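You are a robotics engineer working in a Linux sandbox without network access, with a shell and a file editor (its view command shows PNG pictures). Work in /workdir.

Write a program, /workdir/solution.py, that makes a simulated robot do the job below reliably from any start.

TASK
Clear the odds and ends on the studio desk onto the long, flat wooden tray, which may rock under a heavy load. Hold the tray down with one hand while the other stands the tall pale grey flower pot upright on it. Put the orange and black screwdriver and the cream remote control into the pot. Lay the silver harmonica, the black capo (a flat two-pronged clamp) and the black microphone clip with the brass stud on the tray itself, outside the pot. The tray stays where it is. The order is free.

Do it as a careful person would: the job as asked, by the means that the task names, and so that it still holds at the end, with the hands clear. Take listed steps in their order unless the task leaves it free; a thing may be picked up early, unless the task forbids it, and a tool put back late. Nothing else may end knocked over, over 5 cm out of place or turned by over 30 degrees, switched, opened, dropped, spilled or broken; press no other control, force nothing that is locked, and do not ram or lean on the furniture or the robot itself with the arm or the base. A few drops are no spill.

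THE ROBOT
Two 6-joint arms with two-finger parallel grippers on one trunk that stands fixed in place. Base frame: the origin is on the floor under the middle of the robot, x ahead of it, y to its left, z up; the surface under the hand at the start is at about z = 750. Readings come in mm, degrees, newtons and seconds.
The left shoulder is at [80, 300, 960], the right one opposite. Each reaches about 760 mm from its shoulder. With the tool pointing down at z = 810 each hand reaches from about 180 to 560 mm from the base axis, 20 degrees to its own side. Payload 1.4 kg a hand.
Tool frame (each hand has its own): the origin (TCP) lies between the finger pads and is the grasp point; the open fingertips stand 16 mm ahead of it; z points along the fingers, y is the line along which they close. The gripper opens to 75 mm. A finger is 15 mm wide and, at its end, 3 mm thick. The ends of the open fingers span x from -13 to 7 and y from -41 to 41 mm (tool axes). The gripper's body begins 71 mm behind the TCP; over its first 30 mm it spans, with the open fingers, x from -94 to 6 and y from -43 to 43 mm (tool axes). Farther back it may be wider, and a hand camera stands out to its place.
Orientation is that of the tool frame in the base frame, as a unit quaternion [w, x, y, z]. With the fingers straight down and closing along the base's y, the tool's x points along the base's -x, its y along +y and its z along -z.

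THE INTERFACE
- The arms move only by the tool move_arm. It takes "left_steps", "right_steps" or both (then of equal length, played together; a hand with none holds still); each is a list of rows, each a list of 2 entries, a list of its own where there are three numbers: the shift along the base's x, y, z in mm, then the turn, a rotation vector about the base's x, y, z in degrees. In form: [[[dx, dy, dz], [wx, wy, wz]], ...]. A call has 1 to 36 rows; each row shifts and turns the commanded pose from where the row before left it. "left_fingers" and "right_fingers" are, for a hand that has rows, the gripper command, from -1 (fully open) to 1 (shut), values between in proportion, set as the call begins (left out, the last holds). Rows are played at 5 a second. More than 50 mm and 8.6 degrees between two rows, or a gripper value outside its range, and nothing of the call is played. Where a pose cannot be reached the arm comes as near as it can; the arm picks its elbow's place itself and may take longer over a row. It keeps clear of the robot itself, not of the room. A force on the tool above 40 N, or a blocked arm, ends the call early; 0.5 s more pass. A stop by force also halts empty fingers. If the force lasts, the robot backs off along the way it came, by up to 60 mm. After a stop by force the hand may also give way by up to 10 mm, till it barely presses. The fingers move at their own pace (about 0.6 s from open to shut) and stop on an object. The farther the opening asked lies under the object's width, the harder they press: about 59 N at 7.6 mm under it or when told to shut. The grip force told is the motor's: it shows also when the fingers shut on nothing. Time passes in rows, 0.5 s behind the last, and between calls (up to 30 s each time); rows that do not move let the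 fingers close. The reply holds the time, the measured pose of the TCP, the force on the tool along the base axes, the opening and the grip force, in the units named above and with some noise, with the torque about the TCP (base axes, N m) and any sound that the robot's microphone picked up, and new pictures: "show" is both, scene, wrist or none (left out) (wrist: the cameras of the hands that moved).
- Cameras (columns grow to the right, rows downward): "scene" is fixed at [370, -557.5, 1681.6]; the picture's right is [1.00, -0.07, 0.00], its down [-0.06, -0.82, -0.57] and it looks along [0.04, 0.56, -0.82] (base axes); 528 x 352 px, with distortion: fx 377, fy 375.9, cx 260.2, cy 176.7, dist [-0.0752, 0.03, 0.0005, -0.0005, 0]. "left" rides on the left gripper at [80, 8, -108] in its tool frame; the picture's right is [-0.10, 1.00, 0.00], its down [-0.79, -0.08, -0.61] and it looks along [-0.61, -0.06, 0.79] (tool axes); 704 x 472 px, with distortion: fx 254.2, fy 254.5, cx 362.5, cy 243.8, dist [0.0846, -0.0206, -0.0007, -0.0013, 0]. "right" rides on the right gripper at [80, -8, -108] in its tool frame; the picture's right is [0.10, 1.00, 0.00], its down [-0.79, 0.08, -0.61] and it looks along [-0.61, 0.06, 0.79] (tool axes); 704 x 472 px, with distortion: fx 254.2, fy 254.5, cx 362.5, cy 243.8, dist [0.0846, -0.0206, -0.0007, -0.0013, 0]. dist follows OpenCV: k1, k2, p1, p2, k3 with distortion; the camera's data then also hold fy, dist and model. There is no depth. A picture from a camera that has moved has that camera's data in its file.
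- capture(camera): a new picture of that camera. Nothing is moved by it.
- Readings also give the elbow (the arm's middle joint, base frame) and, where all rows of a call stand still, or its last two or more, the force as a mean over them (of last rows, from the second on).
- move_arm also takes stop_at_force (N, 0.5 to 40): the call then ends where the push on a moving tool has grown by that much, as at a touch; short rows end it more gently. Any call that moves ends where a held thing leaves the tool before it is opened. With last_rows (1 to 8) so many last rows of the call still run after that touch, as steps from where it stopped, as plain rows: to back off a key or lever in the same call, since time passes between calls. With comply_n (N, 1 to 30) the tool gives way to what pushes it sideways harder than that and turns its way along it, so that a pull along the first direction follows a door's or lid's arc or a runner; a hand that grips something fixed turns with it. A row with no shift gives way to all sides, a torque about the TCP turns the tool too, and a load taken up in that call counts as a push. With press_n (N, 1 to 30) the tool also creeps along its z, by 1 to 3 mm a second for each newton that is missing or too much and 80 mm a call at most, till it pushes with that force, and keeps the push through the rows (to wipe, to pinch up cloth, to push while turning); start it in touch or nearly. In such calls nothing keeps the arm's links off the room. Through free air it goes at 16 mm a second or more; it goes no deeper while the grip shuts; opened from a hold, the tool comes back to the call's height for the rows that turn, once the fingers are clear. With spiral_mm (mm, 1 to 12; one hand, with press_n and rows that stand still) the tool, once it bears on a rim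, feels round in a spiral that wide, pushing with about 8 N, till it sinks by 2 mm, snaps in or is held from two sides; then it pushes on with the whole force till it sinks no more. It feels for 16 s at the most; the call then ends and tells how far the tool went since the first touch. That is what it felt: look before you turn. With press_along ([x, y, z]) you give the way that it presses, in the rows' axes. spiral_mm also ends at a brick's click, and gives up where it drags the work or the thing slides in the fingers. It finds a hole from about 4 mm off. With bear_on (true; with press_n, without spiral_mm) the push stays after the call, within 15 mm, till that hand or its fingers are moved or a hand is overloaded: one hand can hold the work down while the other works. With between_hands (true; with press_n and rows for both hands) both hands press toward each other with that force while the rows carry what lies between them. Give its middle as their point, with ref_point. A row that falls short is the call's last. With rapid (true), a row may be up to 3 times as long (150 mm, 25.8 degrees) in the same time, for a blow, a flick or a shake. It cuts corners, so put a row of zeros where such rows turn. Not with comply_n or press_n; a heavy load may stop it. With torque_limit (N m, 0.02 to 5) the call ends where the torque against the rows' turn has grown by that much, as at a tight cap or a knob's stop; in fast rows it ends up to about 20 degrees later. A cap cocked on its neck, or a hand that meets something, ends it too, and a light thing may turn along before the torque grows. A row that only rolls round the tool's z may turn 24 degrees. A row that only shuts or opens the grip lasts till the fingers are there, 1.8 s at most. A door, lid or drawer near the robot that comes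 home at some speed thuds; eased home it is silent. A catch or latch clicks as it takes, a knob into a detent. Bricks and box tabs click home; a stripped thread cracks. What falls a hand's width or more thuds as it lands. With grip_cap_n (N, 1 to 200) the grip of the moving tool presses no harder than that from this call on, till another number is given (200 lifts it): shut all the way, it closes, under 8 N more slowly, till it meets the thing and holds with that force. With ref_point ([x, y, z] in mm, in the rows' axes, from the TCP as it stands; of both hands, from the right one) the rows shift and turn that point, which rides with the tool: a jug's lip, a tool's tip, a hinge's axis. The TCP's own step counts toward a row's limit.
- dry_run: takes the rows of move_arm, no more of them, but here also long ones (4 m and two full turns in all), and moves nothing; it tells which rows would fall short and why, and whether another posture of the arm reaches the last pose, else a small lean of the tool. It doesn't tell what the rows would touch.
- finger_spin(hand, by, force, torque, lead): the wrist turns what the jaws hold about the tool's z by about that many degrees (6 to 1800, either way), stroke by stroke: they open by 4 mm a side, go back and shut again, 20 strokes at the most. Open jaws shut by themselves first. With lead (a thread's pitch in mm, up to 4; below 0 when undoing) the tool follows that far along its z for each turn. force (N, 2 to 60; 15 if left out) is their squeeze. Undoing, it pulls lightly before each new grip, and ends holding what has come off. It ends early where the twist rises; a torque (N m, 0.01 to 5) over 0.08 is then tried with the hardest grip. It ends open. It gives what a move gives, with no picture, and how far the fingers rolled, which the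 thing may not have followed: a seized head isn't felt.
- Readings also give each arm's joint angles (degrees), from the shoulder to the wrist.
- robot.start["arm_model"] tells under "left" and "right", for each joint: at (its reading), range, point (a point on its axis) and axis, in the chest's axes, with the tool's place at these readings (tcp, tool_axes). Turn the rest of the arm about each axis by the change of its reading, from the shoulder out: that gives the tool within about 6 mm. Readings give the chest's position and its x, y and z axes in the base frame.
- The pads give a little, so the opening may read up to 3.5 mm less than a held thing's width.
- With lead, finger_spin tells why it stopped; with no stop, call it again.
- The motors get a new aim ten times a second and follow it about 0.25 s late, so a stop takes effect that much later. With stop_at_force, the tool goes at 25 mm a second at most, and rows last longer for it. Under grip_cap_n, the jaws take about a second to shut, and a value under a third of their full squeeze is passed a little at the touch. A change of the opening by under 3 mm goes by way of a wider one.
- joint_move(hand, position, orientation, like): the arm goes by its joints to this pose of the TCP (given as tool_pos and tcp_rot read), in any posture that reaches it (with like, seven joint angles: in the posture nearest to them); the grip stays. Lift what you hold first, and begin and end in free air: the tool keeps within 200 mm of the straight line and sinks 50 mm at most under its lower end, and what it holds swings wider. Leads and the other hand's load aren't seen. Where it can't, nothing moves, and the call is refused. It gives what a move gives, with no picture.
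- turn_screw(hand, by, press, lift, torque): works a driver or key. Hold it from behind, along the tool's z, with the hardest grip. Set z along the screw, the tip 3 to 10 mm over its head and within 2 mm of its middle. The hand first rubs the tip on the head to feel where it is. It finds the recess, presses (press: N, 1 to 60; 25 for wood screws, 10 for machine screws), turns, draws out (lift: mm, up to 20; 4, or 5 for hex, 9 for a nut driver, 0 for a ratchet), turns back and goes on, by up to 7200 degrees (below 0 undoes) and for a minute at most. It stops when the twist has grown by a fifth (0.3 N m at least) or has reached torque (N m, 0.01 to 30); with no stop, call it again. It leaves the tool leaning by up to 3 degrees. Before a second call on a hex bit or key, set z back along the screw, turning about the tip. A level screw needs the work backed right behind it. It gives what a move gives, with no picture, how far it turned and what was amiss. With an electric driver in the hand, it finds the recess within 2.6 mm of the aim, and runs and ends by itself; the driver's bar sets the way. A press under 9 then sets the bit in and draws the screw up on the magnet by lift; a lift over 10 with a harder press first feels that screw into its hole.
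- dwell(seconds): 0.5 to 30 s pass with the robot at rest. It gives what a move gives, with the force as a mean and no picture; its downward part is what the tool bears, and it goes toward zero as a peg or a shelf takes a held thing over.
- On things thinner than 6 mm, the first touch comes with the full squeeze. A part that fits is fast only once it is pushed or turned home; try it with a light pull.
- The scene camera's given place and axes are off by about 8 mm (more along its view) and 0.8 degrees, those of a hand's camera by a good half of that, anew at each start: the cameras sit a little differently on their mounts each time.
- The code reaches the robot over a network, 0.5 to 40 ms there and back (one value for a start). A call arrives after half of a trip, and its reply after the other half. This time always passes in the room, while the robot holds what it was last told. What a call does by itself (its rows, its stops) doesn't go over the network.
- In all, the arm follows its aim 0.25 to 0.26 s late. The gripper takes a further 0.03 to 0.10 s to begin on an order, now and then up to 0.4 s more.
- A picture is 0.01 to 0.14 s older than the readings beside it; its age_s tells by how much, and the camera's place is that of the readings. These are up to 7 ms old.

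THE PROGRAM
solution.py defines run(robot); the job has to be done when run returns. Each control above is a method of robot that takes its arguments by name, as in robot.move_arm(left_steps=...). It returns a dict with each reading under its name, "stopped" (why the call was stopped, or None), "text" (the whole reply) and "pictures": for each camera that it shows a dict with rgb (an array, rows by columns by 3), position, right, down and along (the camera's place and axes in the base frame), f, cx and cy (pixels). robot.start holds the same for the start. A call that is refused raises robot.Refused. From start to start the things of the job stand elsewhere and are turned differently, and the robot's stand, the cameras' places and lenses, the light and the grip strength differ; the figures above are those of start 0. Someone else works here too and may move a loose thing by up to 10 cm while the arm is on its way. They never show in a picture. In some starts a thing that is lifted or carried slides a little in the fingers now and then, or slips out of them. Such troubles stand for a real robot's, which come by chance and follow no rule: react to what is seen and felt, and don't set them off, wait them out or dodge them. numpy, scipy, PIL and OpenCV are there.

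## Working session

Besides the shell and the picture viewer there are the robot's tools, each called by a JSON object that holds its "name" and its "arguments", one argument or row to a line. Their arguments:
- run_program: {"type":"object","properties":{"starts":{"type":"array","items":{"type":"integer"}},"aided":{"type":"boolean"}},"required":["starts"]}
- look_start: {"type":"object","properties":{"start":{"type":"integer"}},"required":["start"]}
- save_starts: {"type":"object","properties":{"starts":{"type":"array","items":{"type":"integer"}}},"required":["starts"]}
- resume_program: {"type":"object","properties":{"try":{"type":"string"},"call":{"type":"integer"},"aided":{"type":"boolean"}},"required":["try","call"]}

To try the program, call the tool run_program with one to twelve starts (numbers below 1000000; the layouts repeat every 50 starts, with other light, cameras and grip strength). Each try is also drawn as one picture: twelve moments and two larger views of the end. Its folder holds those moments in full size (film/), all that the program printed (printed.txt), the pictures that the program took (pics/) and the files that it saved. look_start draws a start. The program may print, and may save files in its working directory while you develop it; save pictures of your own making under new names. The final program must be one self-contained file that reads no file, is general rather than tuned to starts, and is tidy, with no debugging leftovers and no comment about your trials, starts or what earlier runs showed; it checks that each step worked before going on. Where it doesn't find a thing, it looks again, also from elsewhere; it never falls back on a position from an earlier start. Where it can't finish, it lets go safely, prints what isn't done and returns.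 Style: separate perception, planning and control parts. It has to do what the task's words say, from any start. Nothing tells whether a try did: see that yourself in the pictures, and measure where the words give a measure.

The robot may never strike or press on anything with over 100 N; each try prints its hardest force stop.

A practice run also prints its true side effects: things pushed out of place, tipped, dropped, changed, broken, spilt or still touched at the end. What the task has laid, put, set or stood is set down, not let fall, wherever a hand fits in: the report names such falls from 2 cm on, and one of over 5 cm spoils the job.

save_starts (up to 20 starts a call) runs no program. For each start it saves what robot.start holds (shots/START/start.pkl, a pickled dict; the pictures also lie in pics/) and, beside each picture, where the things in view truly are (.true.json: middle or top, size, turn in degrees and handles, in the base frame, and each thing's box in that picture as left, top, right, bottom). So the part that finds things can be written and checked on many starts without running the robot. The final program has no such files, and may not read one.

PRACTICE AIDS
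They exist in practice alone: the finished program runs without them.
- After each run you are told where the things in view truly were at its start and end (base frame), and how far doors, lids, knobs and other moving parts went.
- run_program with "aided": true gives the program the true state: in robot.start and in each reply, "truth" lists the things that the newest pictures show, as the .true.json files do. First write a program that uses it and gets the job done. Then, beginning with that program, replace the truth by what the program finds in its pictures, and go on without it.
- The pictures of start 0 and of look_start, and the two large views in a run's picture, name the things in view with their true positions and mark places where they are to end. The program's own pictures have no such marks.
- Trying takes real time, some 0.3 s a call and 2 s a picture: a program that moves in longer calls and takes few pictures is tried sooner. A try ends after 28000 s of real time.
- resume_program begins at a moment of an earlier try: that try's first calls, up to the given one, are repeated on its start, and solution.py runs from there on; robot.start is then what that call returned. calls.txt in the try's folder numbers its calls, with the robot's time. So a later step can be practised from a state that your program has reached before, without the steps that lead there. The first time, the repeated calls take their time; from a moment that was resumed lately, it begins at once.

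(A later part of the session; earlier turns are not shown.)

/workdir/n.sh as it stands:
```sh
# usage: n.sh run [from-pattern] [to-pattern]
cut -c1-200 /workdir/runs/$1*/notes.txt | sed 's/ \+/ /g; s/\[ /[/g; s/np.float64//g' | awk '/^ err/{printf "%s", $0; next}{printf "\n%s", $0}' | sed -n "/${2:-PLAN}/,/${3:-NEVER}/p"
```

```bash
cd /workdir; sh n.sh 012 "PLAN flower"
```

```text
PLAN flower pot c0.3 right grip9 op40 [497.2 -186.4 921.2] z [0.0, 0.34, -0.94] -> [30. 13. 8.] [343.3 -51.1 926.2] [0.0, 0.34, -0.94]
 #60 t151 r n5 {'fingers': -0.07} [364.9 -175.3 823.8] F [0.61, 0.18, -2.13] w 40.1 0.0 
 #61 t155 r n18 [498.7 -187.2 975.7] F [-9.74, -1.71, -4.03] w 40.1 0.1 pic  err [1.4 -0.7 -0.5] 0.5
 seen flower pot [569.5 -180.8 750. ] 0 q0.70 off [0.5 -1.4 0. ] -83 tilt 0 @ 61
 #62 t158 l n5 {'fingers': 0.57} [280.5 290.6 962. ] F [2.46, -0.35, 0.27] w 15.4 0.0 
 #63 t162 l n15 [457.8 116.1 829.8] F [-10.2, 4.3, 0.8] w 15.4 0.2  err [-0.8 0.1 0.5] 0.1
 #64 t164 l n6 [460.1 114.4 787.6] F [0.7, -0.2, 1.5] w 15.4 0.1  err [1.5 -1.7 1.3] 0.1
 #65 t166 l n7 [459.6 116.3 776.3] F [6.2, -2.5, 5.2] w 15.4 0.0  err [1. 0.3 7. ] 0.2
 #66 t167 l n5 {'press_n': 6.0, 's_along': [0.0, 0.0, -1.0], 'bear_on': 1.0} [459.5 116.3 776. ] F [3.23, -1.42, 6.8] w 15.4 0.0 left_still pressing with=6
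 #67 t169 r n3 [500.4 -183.5 958.4] F [1.18, 0.08, 1.93] w 40.1 0.0 pic left_still pressing with=6 err [-0.6 0.7 0.2] 0.6
 seen flower pot [566.5 -178.5 752.5] 0 q0.70 off [-2.5 0.8 2.5] -83 tilt 0 @ 67
 #68 t170 r n1 [497.6 -182.8 953.2] F [5.4, 0.5, 1.7] w 40.1 0.1 left_still pressing with=6 err [-0.4 -0.9 -3.5] 0.7
 #69 t170 r n1 [496.8 -181. 956.8] F [8.6, -0.1, 1.8] w 40.1 0.2 left_still pressing with=6 err [-1.2 0.9 0.1] 0.1
 #70 t172 r n5 [498.8 -182.3 933.6] F [4.7, 1.0, 2.0] w 40.1 0.1 left_still pressing with=6 err [0.8 -0.4 0.9] 0.3
 #71 t173 r n4 [498. -181.7 919.4] F [7.2, 1.8, 1.5] w 40.1 0.1 left_still pressing with=6 err [0. 0.2 -0.3] 0.4
 #72 t175 r n5 {'fingers': 1.0} [500.8 -181.7 920. ] F [0.71, -0.03, 0.41] w 6.8 58.9 left_still pressing with=6
 #73 t177 r n5 [501.4 -182.2 921.4] F [-7.0, -2.2, -5.6] w 6.8 59.1 left_still pressing with=6 err [0.6 -0.4 1.4] 0.2
 #74 t179 r n8 [496.1 -182.9 976.7] F [-5.5, -1.2, -9.3] w 6.8 59.0 left_still pressing with=6 err [-1.9 -1. 1. ] 0.4
 #75 t180 r n1 [496.1 -182.9 976.8] F [-6.66, -1.96, -9.35] w 6.8 59.0 pic left_still pressing with=6
 peek true-model [-2.2 1.5 -3.7] yaw 87 tilt 2 0 foot 801.0 808 @ 75
 #76 t185 r n22 [343.4 -49. 958.9] F [5.3, 3.5, -5.1] w 6.8 59.5 left_still pressing with=6 err [0. 2.1 -2.3] 0.6
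 #77 t186 r n1 [343.3 -49. 958.8] F [4.85, 3.7, -5.19] w 6.8 58.5 pic left_still pressing with=6
 peek true-model [-3. 1.2 -6.3] yaw 87 tilt 2 1 foot 780.0 789 @ 77
 #78 t187 r n3 [343.5 -52.1 941.4] F [6.2, 6.8, -4.4] w 6.8 59.1 left_still pressing with=6 err [0.2 -0.9 0.2] 0.1
 #79 t191 r n16 [336.7 -52.7 932. ] F [-5.0, -3.9, 1.9] w 6.9 58.9 left_still pressing with=6 err [-6.6 -1.6 5.8] 1.0
 #80 t193 r n5 [337.2 -54.1 931. ] F [-2.9, 0.0, 9.5] w 6.9 59.4 left_still pressing with=6 err [-6.1 -3. 9.8] 0.7
 #81 t194 r n1 [337.3 -54. 930.8] F [-3.05, -0.57, 9.31] w 6.9 59.2 pic left_still pressing with=6
 peek true-model [-2.2 2.8 -2.3] yaw 88 tilt 1 1 foot 757.0 761 @ 81
 #82 t195 r n5 {'fingers': 0.04} [345.6 -50.4 914.7] F [-2.58, -0.94, 1.54] w 35.7 0.0 left_still pressing with=6
 #83 t198 r n7 [344.7 -50.7 981.7] F [-0.85, -1.27, -2.85] w 35.7 0.0 pic left_still pressing with=6 err [1.4 0.4 0.5] 0.6
 #84 t200 l n7 [456. 117.8 817.3] F [-2.7, 0.7, -2.6] w 15.4 0.0  err [-3.3 1.7 -23.6] 1.0
 #85 t203 l n15 [284. 291.3 963.6] F [4.9, -0.1, 1.7] w 15.4 0.1  err [4. 1.3 3.6] 1.1
 #86 t205 l n5 {'fingers': -1.0} [282. 291.5 963.4] F [2.55, -0.25, 0.87] w 74.8 0.1 
 #87 t211 r n27 [280.7 -288.7 961.8] F [5.4, 2.2, 1.3] w 35.7 0.1  err [0.7 1.3 1.8] 0.4
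 #88 t213 r n5 {'fingers': -1.0} [280.6 -289.1 961.5] F [2.82, 1.03, 0.86] w 74.6 0.0 
 #89 t214 l n1 [281.6 291.5 963.2] F [2.3, 0.06, 0.42] w 74.8 0.0 pic 
 #90 t215 r n1 [280.5 -289.1 961.4] F [2.59, 1.03, 1.1] w 74.6 0.1 pic 
 seen flower pot [400.9 -47.1 761. ] 0 q0.73 off [0.2 3.3 3. ] -87 tilt 0 @ 90
PLAN remote control c9.6 right grip1 op54 [345.9 -266.4 765.9] z [-0.01, -0.17, -0.98] -> [30. 7. 97.] [420.9 -47.1 889.7] [0.64, 0.0, -0.77]
 #91 t218 r n5 {'fingers': -0.44} [280.1 -289.3 961.4] F [0.91, 0.49, -0.06] w 53.9 0.1 
 #92 t223 r n22 [344.1 -266.4 820.3] F [-1.47, -1.72, 1.73] w 53.9 0.0 pic  err [-1.9 -0. -0.6] 0.7
 seen remote control [342.9 -307.2 750. ] 86 q0.88 off [0.7 -0.5 0. ] 0 tilt 0 @ 92
 #93 t226 r n2 [347. -265. 806.4] F [-0.05, -0.61, 1.67] w 53.9 0.1 pic  err [1. 0.6 0.5] 0.3
 seen remote control [342.9 -307.2 750. ] 86 q0.89 off [0.7 -0.5 0. ] 1 tilt 0 @ 93
 #94 t226 r n1 [345.8 -266.2 801.7] F [-0.2, 0.5, 2.0] w 53.9 0.1  err [0.3 -0.6 -0.2] 0.4
 #95 t228 r n4 [344.6 -265.1 778. ] F [0.2, -0.3, 1.5] w 53.9 0.0  err [-0.9 0.5 0.1] 0.4
 #96 t229 r n4 [344.7 -266.7 768.6] F [-3.6, -1.4, 4.6] w 53.8 0.1  err [-0.9 -1.1 3.7] 0.2
 #97 t231 r n5 {'fingers': 1.0} [345.9 -266.4 768.8] F [-3.04, -0.55, 4.72] w 33.3 59.0 
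 #98 t233 r n8 [344.9 -266.5 815.2] F [-0.3, 0.0, -3.0] w 33.3 58.3  err [-0.6 -0.9 -5.7] 0.3
 #99 t234 r n1 [345.1 -266.4 815.1] F [-0.07, 0.26, -2.82] w 33.3 58.5 pic 
 peek true-model [-1. 1.3 -3.2] yaw -1 tilt 0 0 foot 795.0 800 @ 99
 #100 t240 r n25 [419.1 -45.8 1048.4] F [-2.4, -5.4, -3.6] w 33.3 59.2  err [-1.8 1.3 -1.3] 0.8
 #101 t241 r n1 [418.9 -45.7 1048.4] F [-1.99, -3.49, -2.8] w 33.3 59.4 pic 
 peek true-model [1.8 0.5 -3.6] yaw -1 tilt 49 49 foot 961.0 965 @ 101
 #102 t242 l n1 [281.2 291.5 963.3] F [1.0, -0.02, -0.34] w 74.8 0.0 pic 
 seen flower pot [400.9 -50.1 758.5] 0 q0.63 off [0.2 0.3 0.5] -87 tilt 0 @ 102
 #103 t245 r n10 [420.1 -49.1 935.8] F [-1.3, 1.6, 1.8] w 33.3 59.1  err [-0.7 -2.1 1.1] 0.4
 #104 t247 r n10 {'t_force': 6.0} [421.3 -47.5 890. ] F [1.2, 0.9, 1.4] w 33.3 58.8  err [0.4 -0.4 0.3] 0.6
 #105 t248 r n1 [421.3 -47.5 890. ] F [-0.48, 0.62, 1.37] w 33.3 58.7 pic 
 peek true-model [0.8 -0. -2.9] yaw 0 tilt 50 50 foot 802.0 806 @ 105
 #106 t250 r n5 {'fingers': -0.21} [421. -47.5 889. ] F [-2.15, -1.38, 0.5] w 45.3 0.1 
 #107 t255 r n17 [423.9 -45.7 1050.9] F [-3.96, -5.21, -4.25] w 45.3 0.1 pic  err [3. 1.4 1.2] 0.8
 #108 t258 r n17 [497.8 -20.7 987.2] F [-4.7, -2.3, 0.2] w 45.3 0.1 pic  err [51.9 26.4 -8.8] 35.6
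PLAN screwdriver c0.8 left grip0 op54 [535.1 159.3 769.9] z [-0.01, -0.17, -0.98] -> [22. 28. 125.] [420.2 -41.9 946.7] [0.91, 0.24, -0.34]
 #109 t262 r n19 [280.5 -289.1 961.6] F [6.6, 0.9, 2.3] w 45.3 0.0  err [0.5 0.9 1.6] 0.5
 #110 t264 r n5 {'fingers': -1.0} [279. -290.2 961.3] F [0.31, 1.08, -0.2] w 75.0 0.1 
 #111 t266 l n5 {'fingers': -0.44} [281.1 291.4 963.4] F [0.87, -0.08, -0.22] w 53.7 0.0 
 #112 t270 l n17 [535.4 156.7 825.2] F [-7.14, 0.95, 0.35] w 53.7 0.0 pic  err [0.3 -2.6 0.3] 0.2
 seen screwdriver [533.1 90. 750. ] -92 q0.85 off [0.3 1.2 0. ] -1 tilt 0 @ 112
 #113 t273 l n2 [537.9 159.4 813.9] F [0.2, -0.61, 1.76] w 53.7 0.1 pic  err [2. -0.3 4. ] 0.7
 seen screwdriver [534.6 91.1 750. ] -92 q0.86 off [1.8 2.3 0. ] -1 tilt 0 @ 113
 #114 t274 l n2 [536.3 161.8 802.6] F [-4.6, -0.7, 0.9] w 53.7 0.1  err [-1.1 1. -3.3] 0.5
 #115 t274 l n1 [537.1 161. 805.6] F [-4.8, -0.1, -0.1] w 53.7 0.1  err [-0.3 0.2 -0.3] 0.3
 #116 t276 l n4 [537.8 160.5 781.9] F [0.7, 0.0, 1.7] w 53.7 0.1  err [0.4 -0.3 0. ] 0.3
 #117 t277 l n4 [538. 160.9 769.7] F [0.7, -1.6, 1.1] w 53.7 0.1  err [0.6 0.1 0.8] 0.2
 #118 t279 l n5 {'fingers': 1.0} [538. 160.6 769. ] F [3.12, -0.19, 1.58] w 32.4 58.8 
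 #119 t281 l n8 [533.3 162.3 817. ] F [3.6, -0.1, -3.0] w 32.4 59.2  err [-4.1 1.5 -7.9] 0.8
 #120 t282 l n1 [533.4 162.3 816.9] F [1.07, -0.17, -2.79] w 32.4 58.8 pic 
 peek true-model [-2.8 -2.6 -0.8] yaw 0 tilt 1 1 foot 796.0 796 @ 120
 #121 t290 l n38 [429. 4. 1173.3] F [2.8, -5.2, 4.6] w 32.4 58.9 
 #122 t292 l n38 [423.6 -43.9 1136.1] F [0.2, 2.9, -2.9] w 32.4 58.9  err [3.4 -2. 1.4] 1.9
 #123 t292 l n1 [421.9 -42.8 1129.6] F [2.7, -7.8, 2.8] w 32.4 58.9  err [1.7 -0.9 -5.1] 0.8
 #124 t293 l n1 [419.4 -39.1 1144.8] F [1.9, -5.1, 3.2] w 32.4 58.8  err [-0.8 2.8 10.1] 1.3
 #125 t294 l n2 [419.1 -42.4 1127.7] F [0.1, 4.8, -2.6] w 32.4 59.0  err [-1.1 -0.5 -7. ] 1.2
 #126 t295 l n1 [419.1 -42.3 1127.8] F [0.28, -0.49, -0.11] w 32.4 58.6 pic 
 peek true-model [-4.6 -4.3 -5.5] yaw -4 tilt 80 80 foot 949.0 959 @ 126
 #127 t296 r n1 [279.5 -290.6 961.8] F [-0.09, 0.25, -0.48] w 75.0 0.1 pic 
 seen flower pot [404.6 -48.6 759. ] 0 q0.58 off [3.9 1.8 1. ] -87 tilt 0 @ 127
 #128 t299 l n12 [419.6 -41.6 992.9] F [0.5, -5.1, 0.5] w 32.4 58.8  err [-0.6 0.3 1.2] 0.3
 #129 t301 l n10 {'t_force': 6.0} [419.5 -42. 972.4] F [-0.5, 1.4, -0.1] w 32.4 59.1 stopped in row 7 (left hand): the force on the tool changed by as much as was asked; the commanded pose now li err [-0.7 -0.1 25.7] 0.1
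 #130 t302 l n1 [419.8 -41.8 972.4] F [-0.42, 0.93, 0.23] w 32.4 59.0 pic 
 peek true-model [-5.6 -2.4 -5.1] yaw -5 tilt 80 80 foot 794.0 804 @ 130
 #131 t304 l n5 {'fingers': -0.17} [419.9 -42. 972.4] F [-0.85, 1.91, 0.03] w 44.4 0.1 
 #132 t308 l n17 [422.4 -42.8 1140.2] F [-1.46, 5.1, -2.9] w 44.4 0.0 pic  err [2.2 -1. 5.6] 0.9
 #133 t312 l n17 [468.9 -48.8 963.3] F [3.6, -2.9, 1.4] w 44.4 0.0 pic  err [23.1 -1.7 -32.7] 35.4
 #134 t316 l n21 [282.7 287.3 965.2] F [4.5, -0.5, 1.6] w 44.4 0.0  err [2.7 -2.7 5.2] 1.1
 #135 t318 l n5 {'fingers': -1.0} [282.2 287.6 965.1] F [3.22, -0.91, 1.34] w 75.0 0.0 
NoneType: None
 cpu 50
```

```bash
cd /workdir && ls && wc -l src/*.py && cat build.sh && cat n.sh && cat src/a_base.py src/a_shapes.py
```

```text
build.sh
dev
n.sh
pics
runs
shots
solution.py
src
start0
tab.py
tab2.py
  238 src/a_base.py
  100 src/a_shapes.py
  291 src/b_calib.py
  373 src/c_perception.py
  362 src/d_planning.py
  365 src/e_control.py
 1729 total
cd /workdir
if [ "$1" = final ]; then cat src/*.py | grep -v '#DBG' > solution.py; else cat src/*.py dev/dbg.txt $1 > solution.py; fi
python -c "import solution" 
# usage: n.sh run [from-pattern] [to-pattern]
cut -c1-200 /workdir/runs/$1*/notes.txt | sed 's/ \+/ /g; s/\[ /[/g; s/np.float64//g' | awk '/^ err/{printf "%s", $0; next}{printf "\n%s", $0}' | sed -n "/${2:-PLAN}/,/${3:-NEVER}/p"
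"""Clear the studio desk onto the wooden tray.

The file has five parts: the shapes of the robot and the things, calibration,
perception, planning and control.  Lengths are in mm and angles in degrees.
"""
import itertools
from dataclasses import dataclass, field, replace
from functools import cache

import cv2
import numpy as np
from scipy import ndimage
from scipy.optimize import least_squares
from scipy.sparse import coo_matrix
from scipy.sparse.csgraph import connected_components, dijkstra
from scipy.spatial import ConvexHull
from scipy.spatial.transform import Rotation

# =============================================================================
# Geometry
# =============================================================================

HANDS = ("left", "right")
OTHER = {"left": "right", "right": "left"}
SIDE = {"left": 1, "right": -1}
UP = np.array([0.0, 0.0, 1.0])
TOOL_DOWN = np.diag([-1.0, 1.0, -1.0])
DESK_Z = 750.0
FULL_OPENING = 75.0


class Trouble(Exception):
    """A step did not work."""


def turn(vector):
    """Rotation matrix (or matrices) of a rotation vector."""
    return Rotation.from_rotvec(np.radians(vector)).as_matrix()


def turn_vector(matrix):
    return np.degrees(Rotation.from_matrix(matrix).as_rotvec())


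def unit(vector):
    return vector / np.maximum(np.linalg.norm(vector, axis=-1, keepdims=True), 1e-9)


def lattice(*axes):
    """All combinations of the given values, one per row."""
    return np.stack(np.meshgrid(*axes, indexing="ij"), -1).reshape(-1, len(axes)).astype(float)


class Pose:
    """A position p with an orientation R."""

    def __init__(self, p=(0, 0, 0), R=np.eye(3)):
        self.p, self.R = np.array(p, float), np.array(R, float)

    def __matmul__(self, other):
        return Pose(self.p + self.R @ other.p, self.R @ other.R)

    def inverse(self):
        return Pose(-self.R.T @ self.p, self.R.T)

    def apply(self, points):
        return np.asarray(points, float) @ self.R.T + self.p

    def local(self, points):
        return (np.asarray(points, float) - self.p) @ self.R

    def shifted(self, shift):
        return Pose(self.p + shift, self.R)

    def toward(self, other, share):
        spin = turn_vector(other.R @ self.R.T)
        return Pose(self.p + share * (other.p - self.p), turn(share * spin) @ self.R)

    def gap(self, other):
        """Distance and angle to another pose."""
        return np.linalg.norm(other.p - self.p), np.linalg.norm(turn_vector(other.R @ self.R.T))

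    @property
    def yaw(self):
        return np.degrees(np.arctan2(self.R[1, 0], self.R[0, 0]))


def flat_pose(x, y, z, yaw):
    return Pose((x, y, z), turn(yaw * UP))


def tool_pose(p, yaw=0.0, lean_x=0.0, lean_y=0.0):
    """The tool pointing down, turned by yaw, then leant about the base's x and y."""
    return Pose(p, turn([lean_x, lean_y, 0]) @ turn(yaw * UP) @ TOOL_DOWN)


class Chain:
    """Kinematics of one arm, for many postures at once."""

    JOINTS = [0, 1, 3, 4, 5, 6]

    def __init__(self, start, hand):
        model = start["arm_model"][hand]
        chest = Pose(start["chest position"], np.transpose(start["chest axes"]))
        self.home = np.array(model["at"])[self.JOINTS]
        self.limits = np.array(model["range"])[self.JOINTS]
        self.points = chest.apply(np.array(model["point"])[self.JOINTS])
        self.axes = unit(np.array(model["axis"])[self.JOINTS] @ chest.R.T)
        self.tool = chest @ Pose(model["tcp"], turn(turn_vector(np.transpose(model["tool_axes"]))))

    def forward(self, angles):
        """Tool positions and orientations, and each joint's point and axis."""
        angles = np.atleast_2d(angles)
        R = np.tile(np.eye(3), (len(angles), 1, 1))
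        shift = np.zeros((len(angles), 3))
        points, axes = [], []
        for point, axis, change in zip(self.points, self.axes, (angles - self.home).T):
            points.append(R @ point + shift)
            axes.append(R @ axis)
            R = R @ turn(change[:, None] * axis)
            shift = points[-1] - R @ point
        return R @ self.tool.p + shift, R @ self.tool.R, np.stack(points, 1), np.stack(axes, 1)

    def pose(self, angles):
        p, R, _, _ = self.forward(angles)
        return Pose(p[0], R[0])

    def solve(self, poses, margin=0.0, offsets=0.0):
        """Joint angles for tool poses, and whether each is reached with a margin to the joints' limits."""
        p, R = np.array([pose.p for pose in poses]), np.array([pose.R for pose in poses])
        angles = np.tile(self.home, (len(p), 1))
        low, high = self.limits[:, 0] + offsets + margin, self.limits[:, 1] + offsets - margin
        for _ in range(16):
            at, facing, points, axes = self.forward(angles)
            error = np.hstack([p - at, 200 * np.radians(turn_vector(R @ facing.transpose(0, 2, 1)))])
            J = np.concatenate([np.cross(axes, at[:, None] - points), 200 * axes], 2)
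            step = np.degrees(np.linalg.solve(J @ J.transpose(0, 2, 1) + 60 * np.eye(6),
                                              J @ error[..., None]))[..., 0]
            step /= np.maximum(1, np.abs(step).max(1, keepdims=True) / 25)
            angles = np.clip(angles + step, low, high)
        return angles, np.linalg.norm(error, axis=1) < 1


def read_pose(reply, hand):
    w, x, y, z = reply[hand + "_tcp_rot"]
    return Pose(reply[hand + "_tool_pos"], Rotation.from_quat([x, y, z, w]).as_matrix())


def read_angles(reply, hand):
    return np.array(reply[hand + "_joint angles"])[Chain.JOINTS]


class View:
    """A picture of a hand camera, with the readings that came with it.

    Its tone holds each pixel's lightness, warmth and redness, as logarithms.
    """

    def __init__(self, reply, hand):
        picture = reply["pictures"][hand]
        self.hand = hand
        self.rgb = np.ascontiguousarray(picture["rgb"], np.uint8)
        self.lens = np.array([[picture["f"], 0, picture["cx"]],
                              [0, picture.get("fy", picture["f"]), picture["cy"]], [0, 0, 1.0]])
        self.dist = np.array(picture.get("dist", np.zeros(5)), float)
        self.angles = read_angles(reply, hand)
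        self.reading = read_pose(reply, hand)
        self.opening = reply[hand + "_width"]
        red, green, blue = cv2.split(np.log(cv2.GaussianBlur(self.rgb.astype(np.float32), (0, 0), 0.7) + 8))
        self.tone = cv2.merge([(red + green + blue) / 3, red - blue, red + blue - 2 * green])
        self.camera = None      # true pose: x to the right, y down, z along the view
        self.clear = None       # pixels that the gripper does not cover
        self.features = None    # spots that other views may show too
        self.colours = None     # for each named colour, how sure each pixel is to have it
        self.of_desk = None     # clear pixels that show the desk or what lies on it

    def project(self, points, camera=None):
        """Pixels of points; far outside the picture for points out of view."""
        q = (camera or self.camera).local(points)
        x, y = np.moveaxis(q[..., :2] / np.maximum(q[..., 2:], 1e-3), -1, 0)
        k1, k2, p1, p2, k3 = self.dist
        r2 = np.minimum(x * x + y * y, 3.0)
        gain = 1 + r2 * (k1 + r2 * (k2 + r2 * k3))
        bent = np.stack([x * gain + 2 * p1 * x * y + p2 * (r2 + 2 * x * x),
                         y * gain + 2 * p2 * x * y + p1 * (r2 + 2 * y * y)], -1)
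        pixels = bent * np.diag(self.lens)[:2] + self.lens[:2, 2]
        pixels[(r2 >= 3.0) | (q[..., 2] < 1)] = -999
        return pixels

    def bearings(self, pixels):
        """Unit rays of pixels in the camera's axes."""
        flat = cv2.undistortPointsIter(np.reshape(pixels, (-1, 1, 2)).astype(float), self.lens,
                                       self.dist, None, None, (3, 30, 1e-6)).reshape(-1, 2)
        return unit(np.c_[flat, np.ones(len(flat))])

    def on_level(self, pixels, z):
        """Where the rays of pixels meet a level plane."""
        rays = self.bearings(pixels) @ self.camera.R.T
        return self.camera.p + rays * (z - self.camera.p[2]) / np.minimum(rays[:, 2:], -0.05)


def sample(image, pixels):
    """Values of an image at any array of pixels; zero outside it."""
    flat = pixels.reshape(-1, 2).astype(np.float32)
    padded = np.vstack([flat, np.zeros((-len(flat) % 1024, 2), np.float32)]).reshape(-1, 1024, 2)
    values = cv2.remap(image, padded, None, cv2.INTER_LINEAR)
    return values.reshape((-1,) + image.shape[2:])[:len(flat)].reshape(pixels.shape[:-1] + image.shape[2:])


class Grid:
    """Square cells over a part of the desk: rows along x, columns along y."""

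    def __init__(self, low, high, cell):
        self.low, self.cell = np.array(low, float), cell
        self.xy = np.stack(np.meshgrid(np.arange(low[0], high[0], cell), np.arange(low[1], high[1], cell),
                                       indexing="ij"), -1).astype(float)
        self.shape = self.xy.shape[:2]

    def points(self, z):
        return np.dstack([self.xy, np.broadcast_to(z, self.shape)])

    def lookup(self, values, points):
        cells = np.rint((points[..., :2] - self.low) / self.cell).astype(int)
        return values[np.clip(cells[..., 0], 0, self.shape[0] - 1), np.clip(cells[..., 1], 0, self.shape[1] - 1)]


WORK_AREA = ((240, -640), (780, 640))
REACH_AREA = ((240, -590), (780, 560))


def interpolate(waypoints, step, turn_step):
    """Poses along straight lines through the waypoints, the first one included."""
    path = [waypoints[0]]
    for a, b in zip(waypoints, waypoints[1:]):
        distance, angle = a.gap(b)
        count = int(max(distance / step, angle / turn_step)) + 1
        path += [a.toward(b, (i + 1) / count) for i in range(count)]
    return path


# =============================================================================
# The things: convex coloured parts in a frame on the surface that they lie on
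# =============================================================================

def block(xs, ys, zs):
    return lattice(xs, ys, zs)


def ring(radius, z, count=48):
    angles = np.arange(count) * 2 * np.pi / count
    return np.c_[radius * np.cos(angles), radius * np.sin(angles), np.full(count, z)]


def rod(a, b, radius, end_radius=None):
    tip_over = Rotation.align_vectors([np.subtract(b, a)], [UP])[0]
    return np.vstack([tip_over.apply(ring(radius, 0, 12)) + a, tip_over.apply(ring(end_radius or radius, 0, 12)) + b])


def trough(x, radius, half_length):
    """The slats of a round trough that lies along y, open at the top."""
    rim = [(x + r * np.sin(a), radius - r * np.cos(a)) for a in np.radians(np.linspace(-135, 135, 10))
           for r in (radius + 0.7, radius - 2.5)]
    return [np.array([(u, y, z) for u, z in rim[i:i + 4] for y in (-half_length, half_length)])
            for i in range(0, len(rim) - 2, 2)]


@dataclass(eq=False)
class Grip:
    """A place where a thing can be pinched."""
    at: tuple               # the point between the pads
    across: float           # direction in which the fingers close
    width: float
    openings: tuple         # the most forgiving one first
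    bite: tuple             # how far the fingertips must, and should, reach past that point
    most_roll: int = 0      # how far the line between the fingertips may slope
    cost: float = 0.0


@dataclass(eq=False)
class Shape:
    name: str
    parts: list             # colour and corner points of each
    grips: list = field(default_factory=list)

    def __post_init__(self):
        self.points = np.vstack([points for _, points in self.parts])
        self.height = self.points[:, 2].max()
        self.radius = np.hypot(*self.points[:, :2].T).max()
        self.outline = self.points[ConvexHull(self.points[:, :2]).vertices] * [1, 1, 0]
        self.faces = [np.unique(ConvexHull(points).equations.round(4), axis=0) for _, points in self.parts]


TRAY_BED, TRAY_STRIP = 8.0, 14.0
BED_LOW, BED_HIGH = np.array([-220, -53]), np.array([220, 75])
TRAY = Shape("tray", [("tray", block([-220, 220], [-75, 75], [0, TRAY_BED])),
                      ("tray", block([-220, 220], [-75, -53], [0, TRAY_STRIP]))])

POT_HEIGHT, POT_WALL, POT_FLOOR = 185.0, 6.0, 9.0
POT_LEVELS, POT_RADII = [0, 25, 100, POT_HEIGHT], [52, 62, 67, 73]
POT = Shape("flower pot", [("pale", np.vstack([ring(r, z, 20) for r, z in zip(POT_RADII, POT_LEVELS)]))],
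            [Grip(turn(bearing * UP) @ (68.5, 0, POT_HEIGHT - 24), bearing, 6.5, (40,), (10, 10))
             for bearing in range(0, 360, 20)])

SCREWDRIVER = Shape("screwdriver",
                    [("silver", rod((0, 0, 15), (50, 0, 14.5), 3)),
                     ("silver", rod((50, 0, 14.5), (100, 0, 14), 3)),
                     ("orange", np.vstack([rod((-103, 0, 16), (-98, 0, 16), 8, 15),
                                           rod((-98, 0, 16), (-88, 0, 16), 15, 16.5)])),
                     ("orange", rod((-24, 0, 15), (-1, 0, 15), 14.5)),
                     ("black", np.vstack([rod((-88, 0, 16), (-55, 0, 16), 16.5),
                                          rod((-55, 0, 16), (-25, 0, 15), 16.5, 13.5)]))],
                    [Grip((-68, 0, 16), 90, 32, (54, 46), (5, 12), 25)])

REMOTE = Shape("remote control", [("cream", block([-55, 0, 55], [-17, 17], [1, 10]))],
               [Grip((x, 0, 5.5), 90, 33.5, (54, 48, 43), (4, 5.5)) for x in (-40, 40)])

HARMONICA = Shape("harmonica", [("silver", np.vstack([block([-51, 0, 51], [-14, 14], [6, 15]),
                                                      block([-49, 49], [-11, 11], [1, 20])]))],
                  [Grip((x, 0, 10.5), 90, 27, (48, 42, 37), (3, 8), 10, abs(x) / 15) for x in (0, -15, 15, -30, 30)])

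CLIP = Shape("microphone clip",
             [("brass", rod((10, 0, 17), (25.5, 0, 17), 7))] + [("black", slat) for slat in trough(-8.5, 17, 27.5)],
             [Grip((0, 0, 17), 0, 51, (70, 63), (3, 10), 15),
              Grip((6, 0, 15), 90, 55, (73, 66), (3, 10), 15, 1.0),
              Grip((-23, 0, 15), 90, 55, (73, 66), (3, 10), 15, 2.5),
              Grip((-8.5, -19, 17), 0, 34, (52, 45), (5, 10), 20, 2.0),
              Grip((-8.5, 19, 17), 0, 34, (52, 45), (5, 10), 20, 2.0)])

CAPO = Shape("capo",
             [("black", block([-34.8, -25], [-22.5, 26], [1, 11])),
              ("black", block([-25, 36.3], [10, 26], [1, 11])),
              ("black", flat_pose(-30, -7, 0, -14).apply(block([0, 62], [-4, 4], [1, 11]))),
              ("silver", rod((-30, -7, 11), (-30, -7, 12), 6.5))],
             [Grip((-2, -18, 6), 0, 65.5, (75,), (4, 6), 5, 0.5),
              Grip((-3, 4, 6), 90, 44, (62, 56), (3, 6), 5),
              Grip((14, 18, 6), 90, 16, (30,), (3, 6), 10, 1.0)])

FOR_TRAY, FOR_POT = (HARMONICA, CLIP, CAPO), (REMOTE, SCREWDRIVER)
```

```bash
cd /workdir && cat src/e_control.py
```

```text
# =============================================================================
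# Control
# =============================================================================

class Arms:
    """Moves the hands through true poses, making up for the joints' friction and for their sag under a load."""

    FRICTION_LAG = np.array([0.2, 0.55, 0.32, 0.25, 0.2, 0.25])
    STIFFNESS = np.array([1400, 1400, 1400, 175, 175, 175])    # N mm per degree
    ROWS_PER_CALL = 34
    STILL = [[0, 0, 0], [0, 0, 0]]

    def __init__(self, robot, calibration):
        self.robot, self.calibration = robot, calibration
        self.reply = robot.start
        self.lead = {hand: np.zeros(6) for hand in HANDS}
        self.weight = {hand: 0.0 for hand in HANDS}
        self.load_centre = {hand: np.zeros(3) for hand in HANDS}

    def pose(self, hand):
        return self.calibration.arms[hand].true_pose(read_pose(self.reply, hand), read_angles(self.reply, hand))

    def opening(self, hand):
        return self.reply[hand + "_width"]

    def holding(self, hand):
        return self.opening(hand) > 2 and self.reply[hand + "_grasp_force"] > 15

    def bearing_down(self, hand):
        return bool(self.reply.get(hand + "_still pressing with"))

    def view(self, hand):
        """A picture from where the hand stands."""
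        if hand not in (self.reply.get("pictures") or ()):
            self.play({hand: [self.STILL]}, show="wrist")
        return self.calibration.view(self.reply, hand)

    def rows(self, hand, waypoints, step, weight):
        """Rows through the waypoints, on which the hand gradually takes up or gives up its load's weight."""
        arm = self.calibration.arms[hand]
        path = interpolate([read_pose(self.reply, hand)] + arm.readings_for(waypoints), step, min(6.5, step / 2))
        angles, _ = arm.chain.solve(path)
        leads = [self.lead[hand]]
        for change in np.diff(angles, axis=0):
            leads.append(np.clip(leads[-1] + 2.3 * change, -self.FRICTION_LAG, self.FRICTION_LAG))
        weights = np.linspace(self.weight[hand], self.weight[hand] if weight is None else weight, len(path))
        p, R, points, axes = arm.chain.forward(angles)
        levers = (axes * np.cross((p + R @ self.load_centre[hand])[:, None] - points, UP)).sum(2)
        aims = [arm.chain.pose(q + extra) @ arm.chain.pose(q).inverse() @ pose
                for q, extra, pose in zip(angles, leads + weights[:, None] * levers / self.STIFFNESS, path)]
        aims = interpolate(aims, 48, 8.3)
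        self.lead[hand], self.weight[hand] = leads[-1], weights[-1]
        return [[(b.p - a.p).tolist(), turn_vector(b.R @ a.R.T).tolist()] for a, b in zip(aims, aims[1:])]

    def play(self, rows, show="none", **options):
        """Plays rows for one hand or both.  A stop is a trouble, unless a touch was asked for."""
        count = max(len(own) for own in rows.values())
        for first in range(0, count, self.ROWS_PER_CALL):
            last = min(count, first + self.ROWS_PER_CALL)
            rest = [self.STILL] * 2 if last == count and show != "none" else []
            steps = {hand + "_steps": (own + [self.STILL] * count)[first:last] + rest for hand, own in rows.items()}
            self.reply = self.robot.move_arm(**steps, **options, show=show if rest else "none")
            log(self, rows, options)  #DBG
            for hand in HANDS:
                self.weight[hand] *= self.holding(hand)
            if self.reply["stopped"] and "stop_at_force" in options:
                return
            if self.reply["stopped"]:
                raise Trouble(f"a move was stopped ({self.reply['stopped']})")

    def move_both(self, poses, **options):
        self.play({hand: self.rows(hand, [pose], 35, None) for hand, pose in poses.items()}, **options)

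    def move(self, hand, waypoints, step=35, weight=None, **options):
        self.play({hand: self.rows(hand, waypoints, step, weight)}, **options)
        note("      err", self.pose(hand).p - waypoints[-1].p, round(self.pose(hand).gap(waypoints[-1])[1], 1))  #DBG

    def settle(self, hand, pose, within):
        """Corrects what is left between the hand and a pose in free air."""
        for _ in range(3):
            if self.pose(hand).gap(pose)[0] > within:
                self.move(hand, [pose], 8)

    def lower(self, hand, pose):
        """Lowers the hand through a pose until it lags behind its aim: it, or what it holds, then rests on something."""
        depth = 0.0
        while depth < 12:
            aim = pose.shifted(-(depth + 5) * UP)
            self.move(hand, [aim], 3)
            if self.pose(hand).p[2] > aim.p[2] + 2.5:
                return
            depth += 4
        raise Trouble(f"the {hand} hand met nothing where the tray should be")

    def set_opening(self, hand, opening):
        if abs(self.opening(hand) - opening) > 1.5:
            self.play({hand: [self.STILL] * 5}, **{hand + "_fingers": 1 - 2 * opening / FULL_OPENING})

    def bear_down(self, hand, force):
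        self.play({hand: [self.STILL] * 5}, press_n=force, press_along=[0, 0, -1], bear_on=True)


# Places and angles (yaw, lean about x, lean about y) from which the left hand looks the desk over.
SURVEY = [((370, 290, 975), (0, 0, 0)), ((440, 300, 985), (-50, -10, -10)), ((530, 270, 990), (0, 0, -25)),
          ((520, 130, 990), (-25, -10, -25)), ((470, 140, 990), (45, 0, -15)), ((390, 130, 985), (0, 0, -8))]
ORDER = (*FOR_TRAY, POT, *FOR_POT)
POT_WEIGHT, HOLD_FORCE = 6.5, 6.0
LAST_LOOK = 40.0


class Worker:
    """Does the job thing by thing, and checks each step by sight or by feel."""

    def __init__(self, robot):
        self.mishaps = (Trouble, robot.Refused)
        self.calibration = Calibration(robot.start)
        self.arms = Arms(robot, self.calibration)
        self.scene = self.planner = self.pot_place = None
        self.in_pot = set()
        self.held = None            # shape, grasp and former pose of what is in a hand
        self.failed_grasps = []

    # ---- getting about

    def travel(self, hand, goal, step=35, **options):
        load = self.held[1].on_thing.local(self.held[0].points) if self.held and self.held[1].hand == hand else ()
        room = self.planner.room(hand, self.scene.poses, other_pose=self.arms.pose(OTHER[hand]))
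        self.arms.move(hand, room.route(self.arms.pose(hand), goal, self.arms.opening(hand), load), step, **options)

    def park(self, hand):
        if self.arms.pose(hand).gap(RESTS[hand])[0] > 25:
            self.travel(hand, RESTS[hand])
        self.arms.set_opening(hand, FULL_OPENING)

    # ---- looking

    def overview(self):
        """Views of the whole desk, from well above all that stands on it."""
        views = [self.arms.view(hand) for hand in HANDS]
        for i, (place, angles) in enumerate(SURVEY):
            mirrored = np.multiply(SURVEY[-i], [(1, -1, 1), (-1, -1, 1)])
            self.arms.move_both({"left": tool_pose(place, *angles), "right": tool_pose(mirrored[0], *mirrored[1])},
                                show="wrist")
            views += [self.arms.view(hand) for hand in HANDS]
        self.arms.move_both(RESTS, show="wrist")
        return views + [self.arms.view(hand) for hand in HANDS]

    def survey(self):
        views = self.overview()
        self.scene = Scene(self.calibration, views)
        self.planner = Planner(self.scene)
        if any([self.search(shape) for shape in ORDER if shape in self.scene.lost]):
            self.scene.map_gear(views)
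        self.pot_place = self.planner.pot_place({shape: pose for shape, pose in self.scene.poses.items()
                                                 if shape not in FOR_TRAY})

    def look_at(self, xy):
        """Views of a place: one, or none if no hand gets there."""
        viewpoint = self.planner.viewpoint(xy)
        if not viewpoint:
            return []
        hand, pose = viewpoint
        self.park(OTHER[hand])
        self.travel(hand, pose)
        self.arms.set_opening(hand, FULL_OPENING)
        return [self.arms.view(hand)]

    def search(self, shape):
        """Looks for a thing round its last place, then all over the desk; tells whether it was found."""
        note("search", shape.name)  #DBG
        tours = [self.scene.tray.p[:2] + [(-20, 300), (120, 250), (120, 50), (-20, 100), (-20, -130), (130, -170), (-20, -330)]]
        if shape is POT:
            self.clear_hands()
            return self.scene.find(shape, self.overview())
        if shape in self.scene.poses:
            tours.insert(0, self.scene.poses[shape].p[:2] + [(0, 0), (0, 90), (0, -90)])
        for tour in tours:
            views = []
            for xy in tour:
                views += self.look_at(xy)
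                if views and self.scene.find(shape, views, (xy - 170, xy + 170)):
                    return True
        return False

    def still_there(self, shape, view):
        """Whether a view shows a thing where it was; if not, the scene has its new pose or has lost it."""
        before = self.scene.poses[shape]
        if not self.scene.check(shape, [view]):
            self.scene.find(shape, [view], (before.p[:2] - 170, before.p[:2] + 170))
            return False
        distance, angle = before.gap(self.scene.poses[shape])
        return distance < 7 and angle < 7

    # ---- one thing

    def approach(self, shape):
        """Brings an open hand over a thing, following it if it has been moved; returns the plan for it."""
        def surcharge(grasp):
            return sum(1 + (failed.hand == grasp.hand) for failed in self.failed_grasps if failed.grip is grasp.grip)

        for _ in range(5):
            if shape in self.scene.lost and not self.search(shape):
                raise Trouble("it is nowhere to be seen")
            plan = self.planner.transfer(shape, self.scene.poses, self.pot_place, surcharge)
            planned(self, shape, plan)  #DBG
            if not plan:
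                raise Trouble("no hand can take it from where it is")
            _, grasp, delivery = plan
            self.park(OTHER[grasp.hand])
            self.arms.set_opening(grasp.hand, grasp.opening)
            self.travel(grasp.hand, grasp.pose(self.scene.poses[shape], HOVER), show="wrist")
            view = self.arms.view(grasp.hand)
            self.scene.learn_from(view)
            if self.still_there(shape, view):
                return grasp, delivery
        raise Trouble("it does not stay in one place")

    def grip(self, shape, grasp):
        arms, hand = self.arms, grasp.hand
        arms.move(hand, [grasp.pose(self.scene.poses[shape], LAST_LOOK)], 8, show="wrist")
        if not self.still_there(shape, arms.view(hand)):
            raise Trouble("it was moved away under the hand")
        pose = self.scene.poses[shape]
        arms.settle(hand, grasp.pose(pose, LAST_LOOK - 4), 2)
        arms.move(hand, [grasp.pose(pose, 12)], 6)
        arms.move(hand, [grasp.pose(pose, -1)], 4)
        self.failed_grasps.append(grasp)
        if arms.pose(hand).p[2] > grasp.pose(pose).p[2] + 4.5:
            raise Trouble("the fingers did not get down beside it")
        arms.set_opening(hand, 0)
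        if not arms.holding(hand) or abs(arms.opening(hand) - grasp.grip.width) > 5:
            width = arms.opening(hand)
            arms.set_opening(hand, grasp.opening)
            raise Trouble(f"the fingers closed to {width:.0f} mm instead of {grasp.grip.width:.0f}")
        self.failed_grasps.pop()
        self.held = shape, grasp, self.scene.poses.pop(shape)

    def check_grip(self):
        if not self.arms.holding(self.held[1].hand):
            raise Trouble("it slipped out of the fingers")

    def carry(self, delivery):
        shape, grasp, pose = self.held
        arms, hand = self.arms, grasp.hand
        if shape is POT:
            arms.load_centre[hand] = grasp.on_thing.local(0.45 * POT_HEIGHT * UP)
            arms.move(hand, [arms.pose(hand)] * 5, weight=POT_WEIGHT)
        arms.move(hand, [grasp.pose(pose, HOVER)], 7)
        self.check_grip()
        peek(self)  #DBG
        self.travel(hand, delivery.above, 10 if shape is POT else 35)
        arms.settle(hand, delivery.above, 4)
        peek(self)  #DBG
        self.check_grip()

    def let_go(self, delivery):
        shape, grasp, _ = self.held
        self.check_grip()
        peek(self)  #DBG
        laid = self.arms.pose(grasp.hand) @ grasp.on_thing.inverse()
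        self.arms.set_opening(grasp.hand, grasp.release_opening)
        self.held = None
        self.arms.move(grasp.hand, [delivery.clear], 10, show="wrist")
        return flat_pose(*laid.p[:2], self.scene.level_at(laid.p[:2]), laid.yaw * (shape is not POT))

    def set_down(self, delivery):
        shape, grasp, _ = self.held
        self.arms.move(grasp.hand, [delivery.release.shifted(15 * UP)], 6)
        if shape is POT:
            self.arms.move(grasp.hand, [delivery.release], 1, weight=0)
        self.arms.lower(grasp.hand, delivery.release)
        self.scene.poses[shape] = self.let_go(delivery)

    def hold_tray(self, hand, carrier_pose):
        pose = self.planner.tray_hold(hand, carrier_pose, self.pot_place)
        self.arms.set_opening(hand, HOLD_OPENING)
        self.travel(hand, pose.shifted(HOVER * UP))
        self.arms.move(hand, [pose.shifted(12 * UP)], 8)
        self.arms.lower(hand, pose)
        if self.arms.pose(hand).p[2] > pose.p[2] + 8:
            raise Trouble("something lies where the tray is to be held")
        self.arms.bear_down(hand, HOLD_FORCE)

    def lay_on_tray(self, shape):
        grasp, delivery = self.approach(shape)
        self.grip(shape, grasp)
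        self.carry(delivery)
        self.set_down(delivery)
        self.still_there(shape, self.arms.view(grasp.hand))

    def stand_on_tray(self, shape):
        self.pot_place = self.planner.pot_place(self.scene.poses)
        grasp, delivery = self.approach(shape)
        helper = OTHER[grasp.hand]
        self.hold_tray(helper, delivery.release)
        self.grip(shape, grasp)
        self.carry(delivery)
        if not self.arms.bearing_down(helper):
            self.arms.bear_down(helper, HOLD_FORCE)
        self.set_down(delivery)
        close_up = self.arms.view(grasp.hand)
        self.clear_hands()
        self.scene.check(shape, [close_up] + [self.arms.view(hand) for hand in HANDS])
        self.pot_place = self.scene.poses[POT].p

    def put_in_pot(self, shape):
        grasp, delivery = self.approach(shape)
        self.grip(shape, grasp)
        self.carry(delivery)
        self.still_there(POT, self.arms.view(OTHER[grasp.hand]))
        self.arms.move(grasp.hand, [delivery.release.shifted(min(45, delivery.rise) * UP)], 12)
        self.arms.move(grasp.hand, [delivery.release], 5, stop_at_force=6)
        self.let_go(delivery)
        self.in_pot.add(shape)
        self.travel(grasp.hand, tool_pose(self.pot_place + (45, 0, 235), 0, 0, 15), show="wrist")

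    def clear_hands(self):
        for hand in HANDS:
            pose = self.arms.pose(hand)
            if pose.p[2] < DESK_Z + HOVER:
                self.arms.move(hand, [pose.shifted((HOVER + 10) * UP)], 10)
        for hand in HANDS:
            self.park(hand)

    def recover(self):
        if self.held:
            shape, grasp, pose = self.held
            if self.arms.holding(grasp.hand):
                back = Delivery(grasp.pose(pose), HOVER, 0)
                self.travel(grasp.hand, back.above, 10)
                self.set_down(back)
            else:
                under = (self.arms.pose(grasp.hand) @ grasp.on_thing.inverse()).p[:2]
                self.scene.poses[shape] = flat_pose(*under, self.scene.level_at(under), pose.yaw)
                self.scene.lost.add(shape)
                self.held = None
                self.arms.move(grasp.hand, [self.arms.pose(grasp.hand).shifted(40 * UP)], 10)
        self.clear_hands()

    def done(self, shape):
        return shape in self.in_pot if shape in FOR_POT else self.scene.on_tray(shape)

    def work(self):
        for shape in ORDER:
            step = self.lay_on_tray if shape in FOR_TRAY else self.stand_on_tray if shape is POT else self.put_in_pot
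            for _ in range(3):
                if not self.done(shape):
                    try:
                        step(shape)
                    except self.mishaps as trouble:
                        print(f"The {shape.name}: {trouble}.")
                        note("TROUBLE", trouble)  #DBG
                        self.recover()
        self.clear_hands()


def run(robot):
    worker = Worker(robot)
    try:
        worker.survey()
        worker.work()
    finally:
        dump(robot, worker)  #DBG
```

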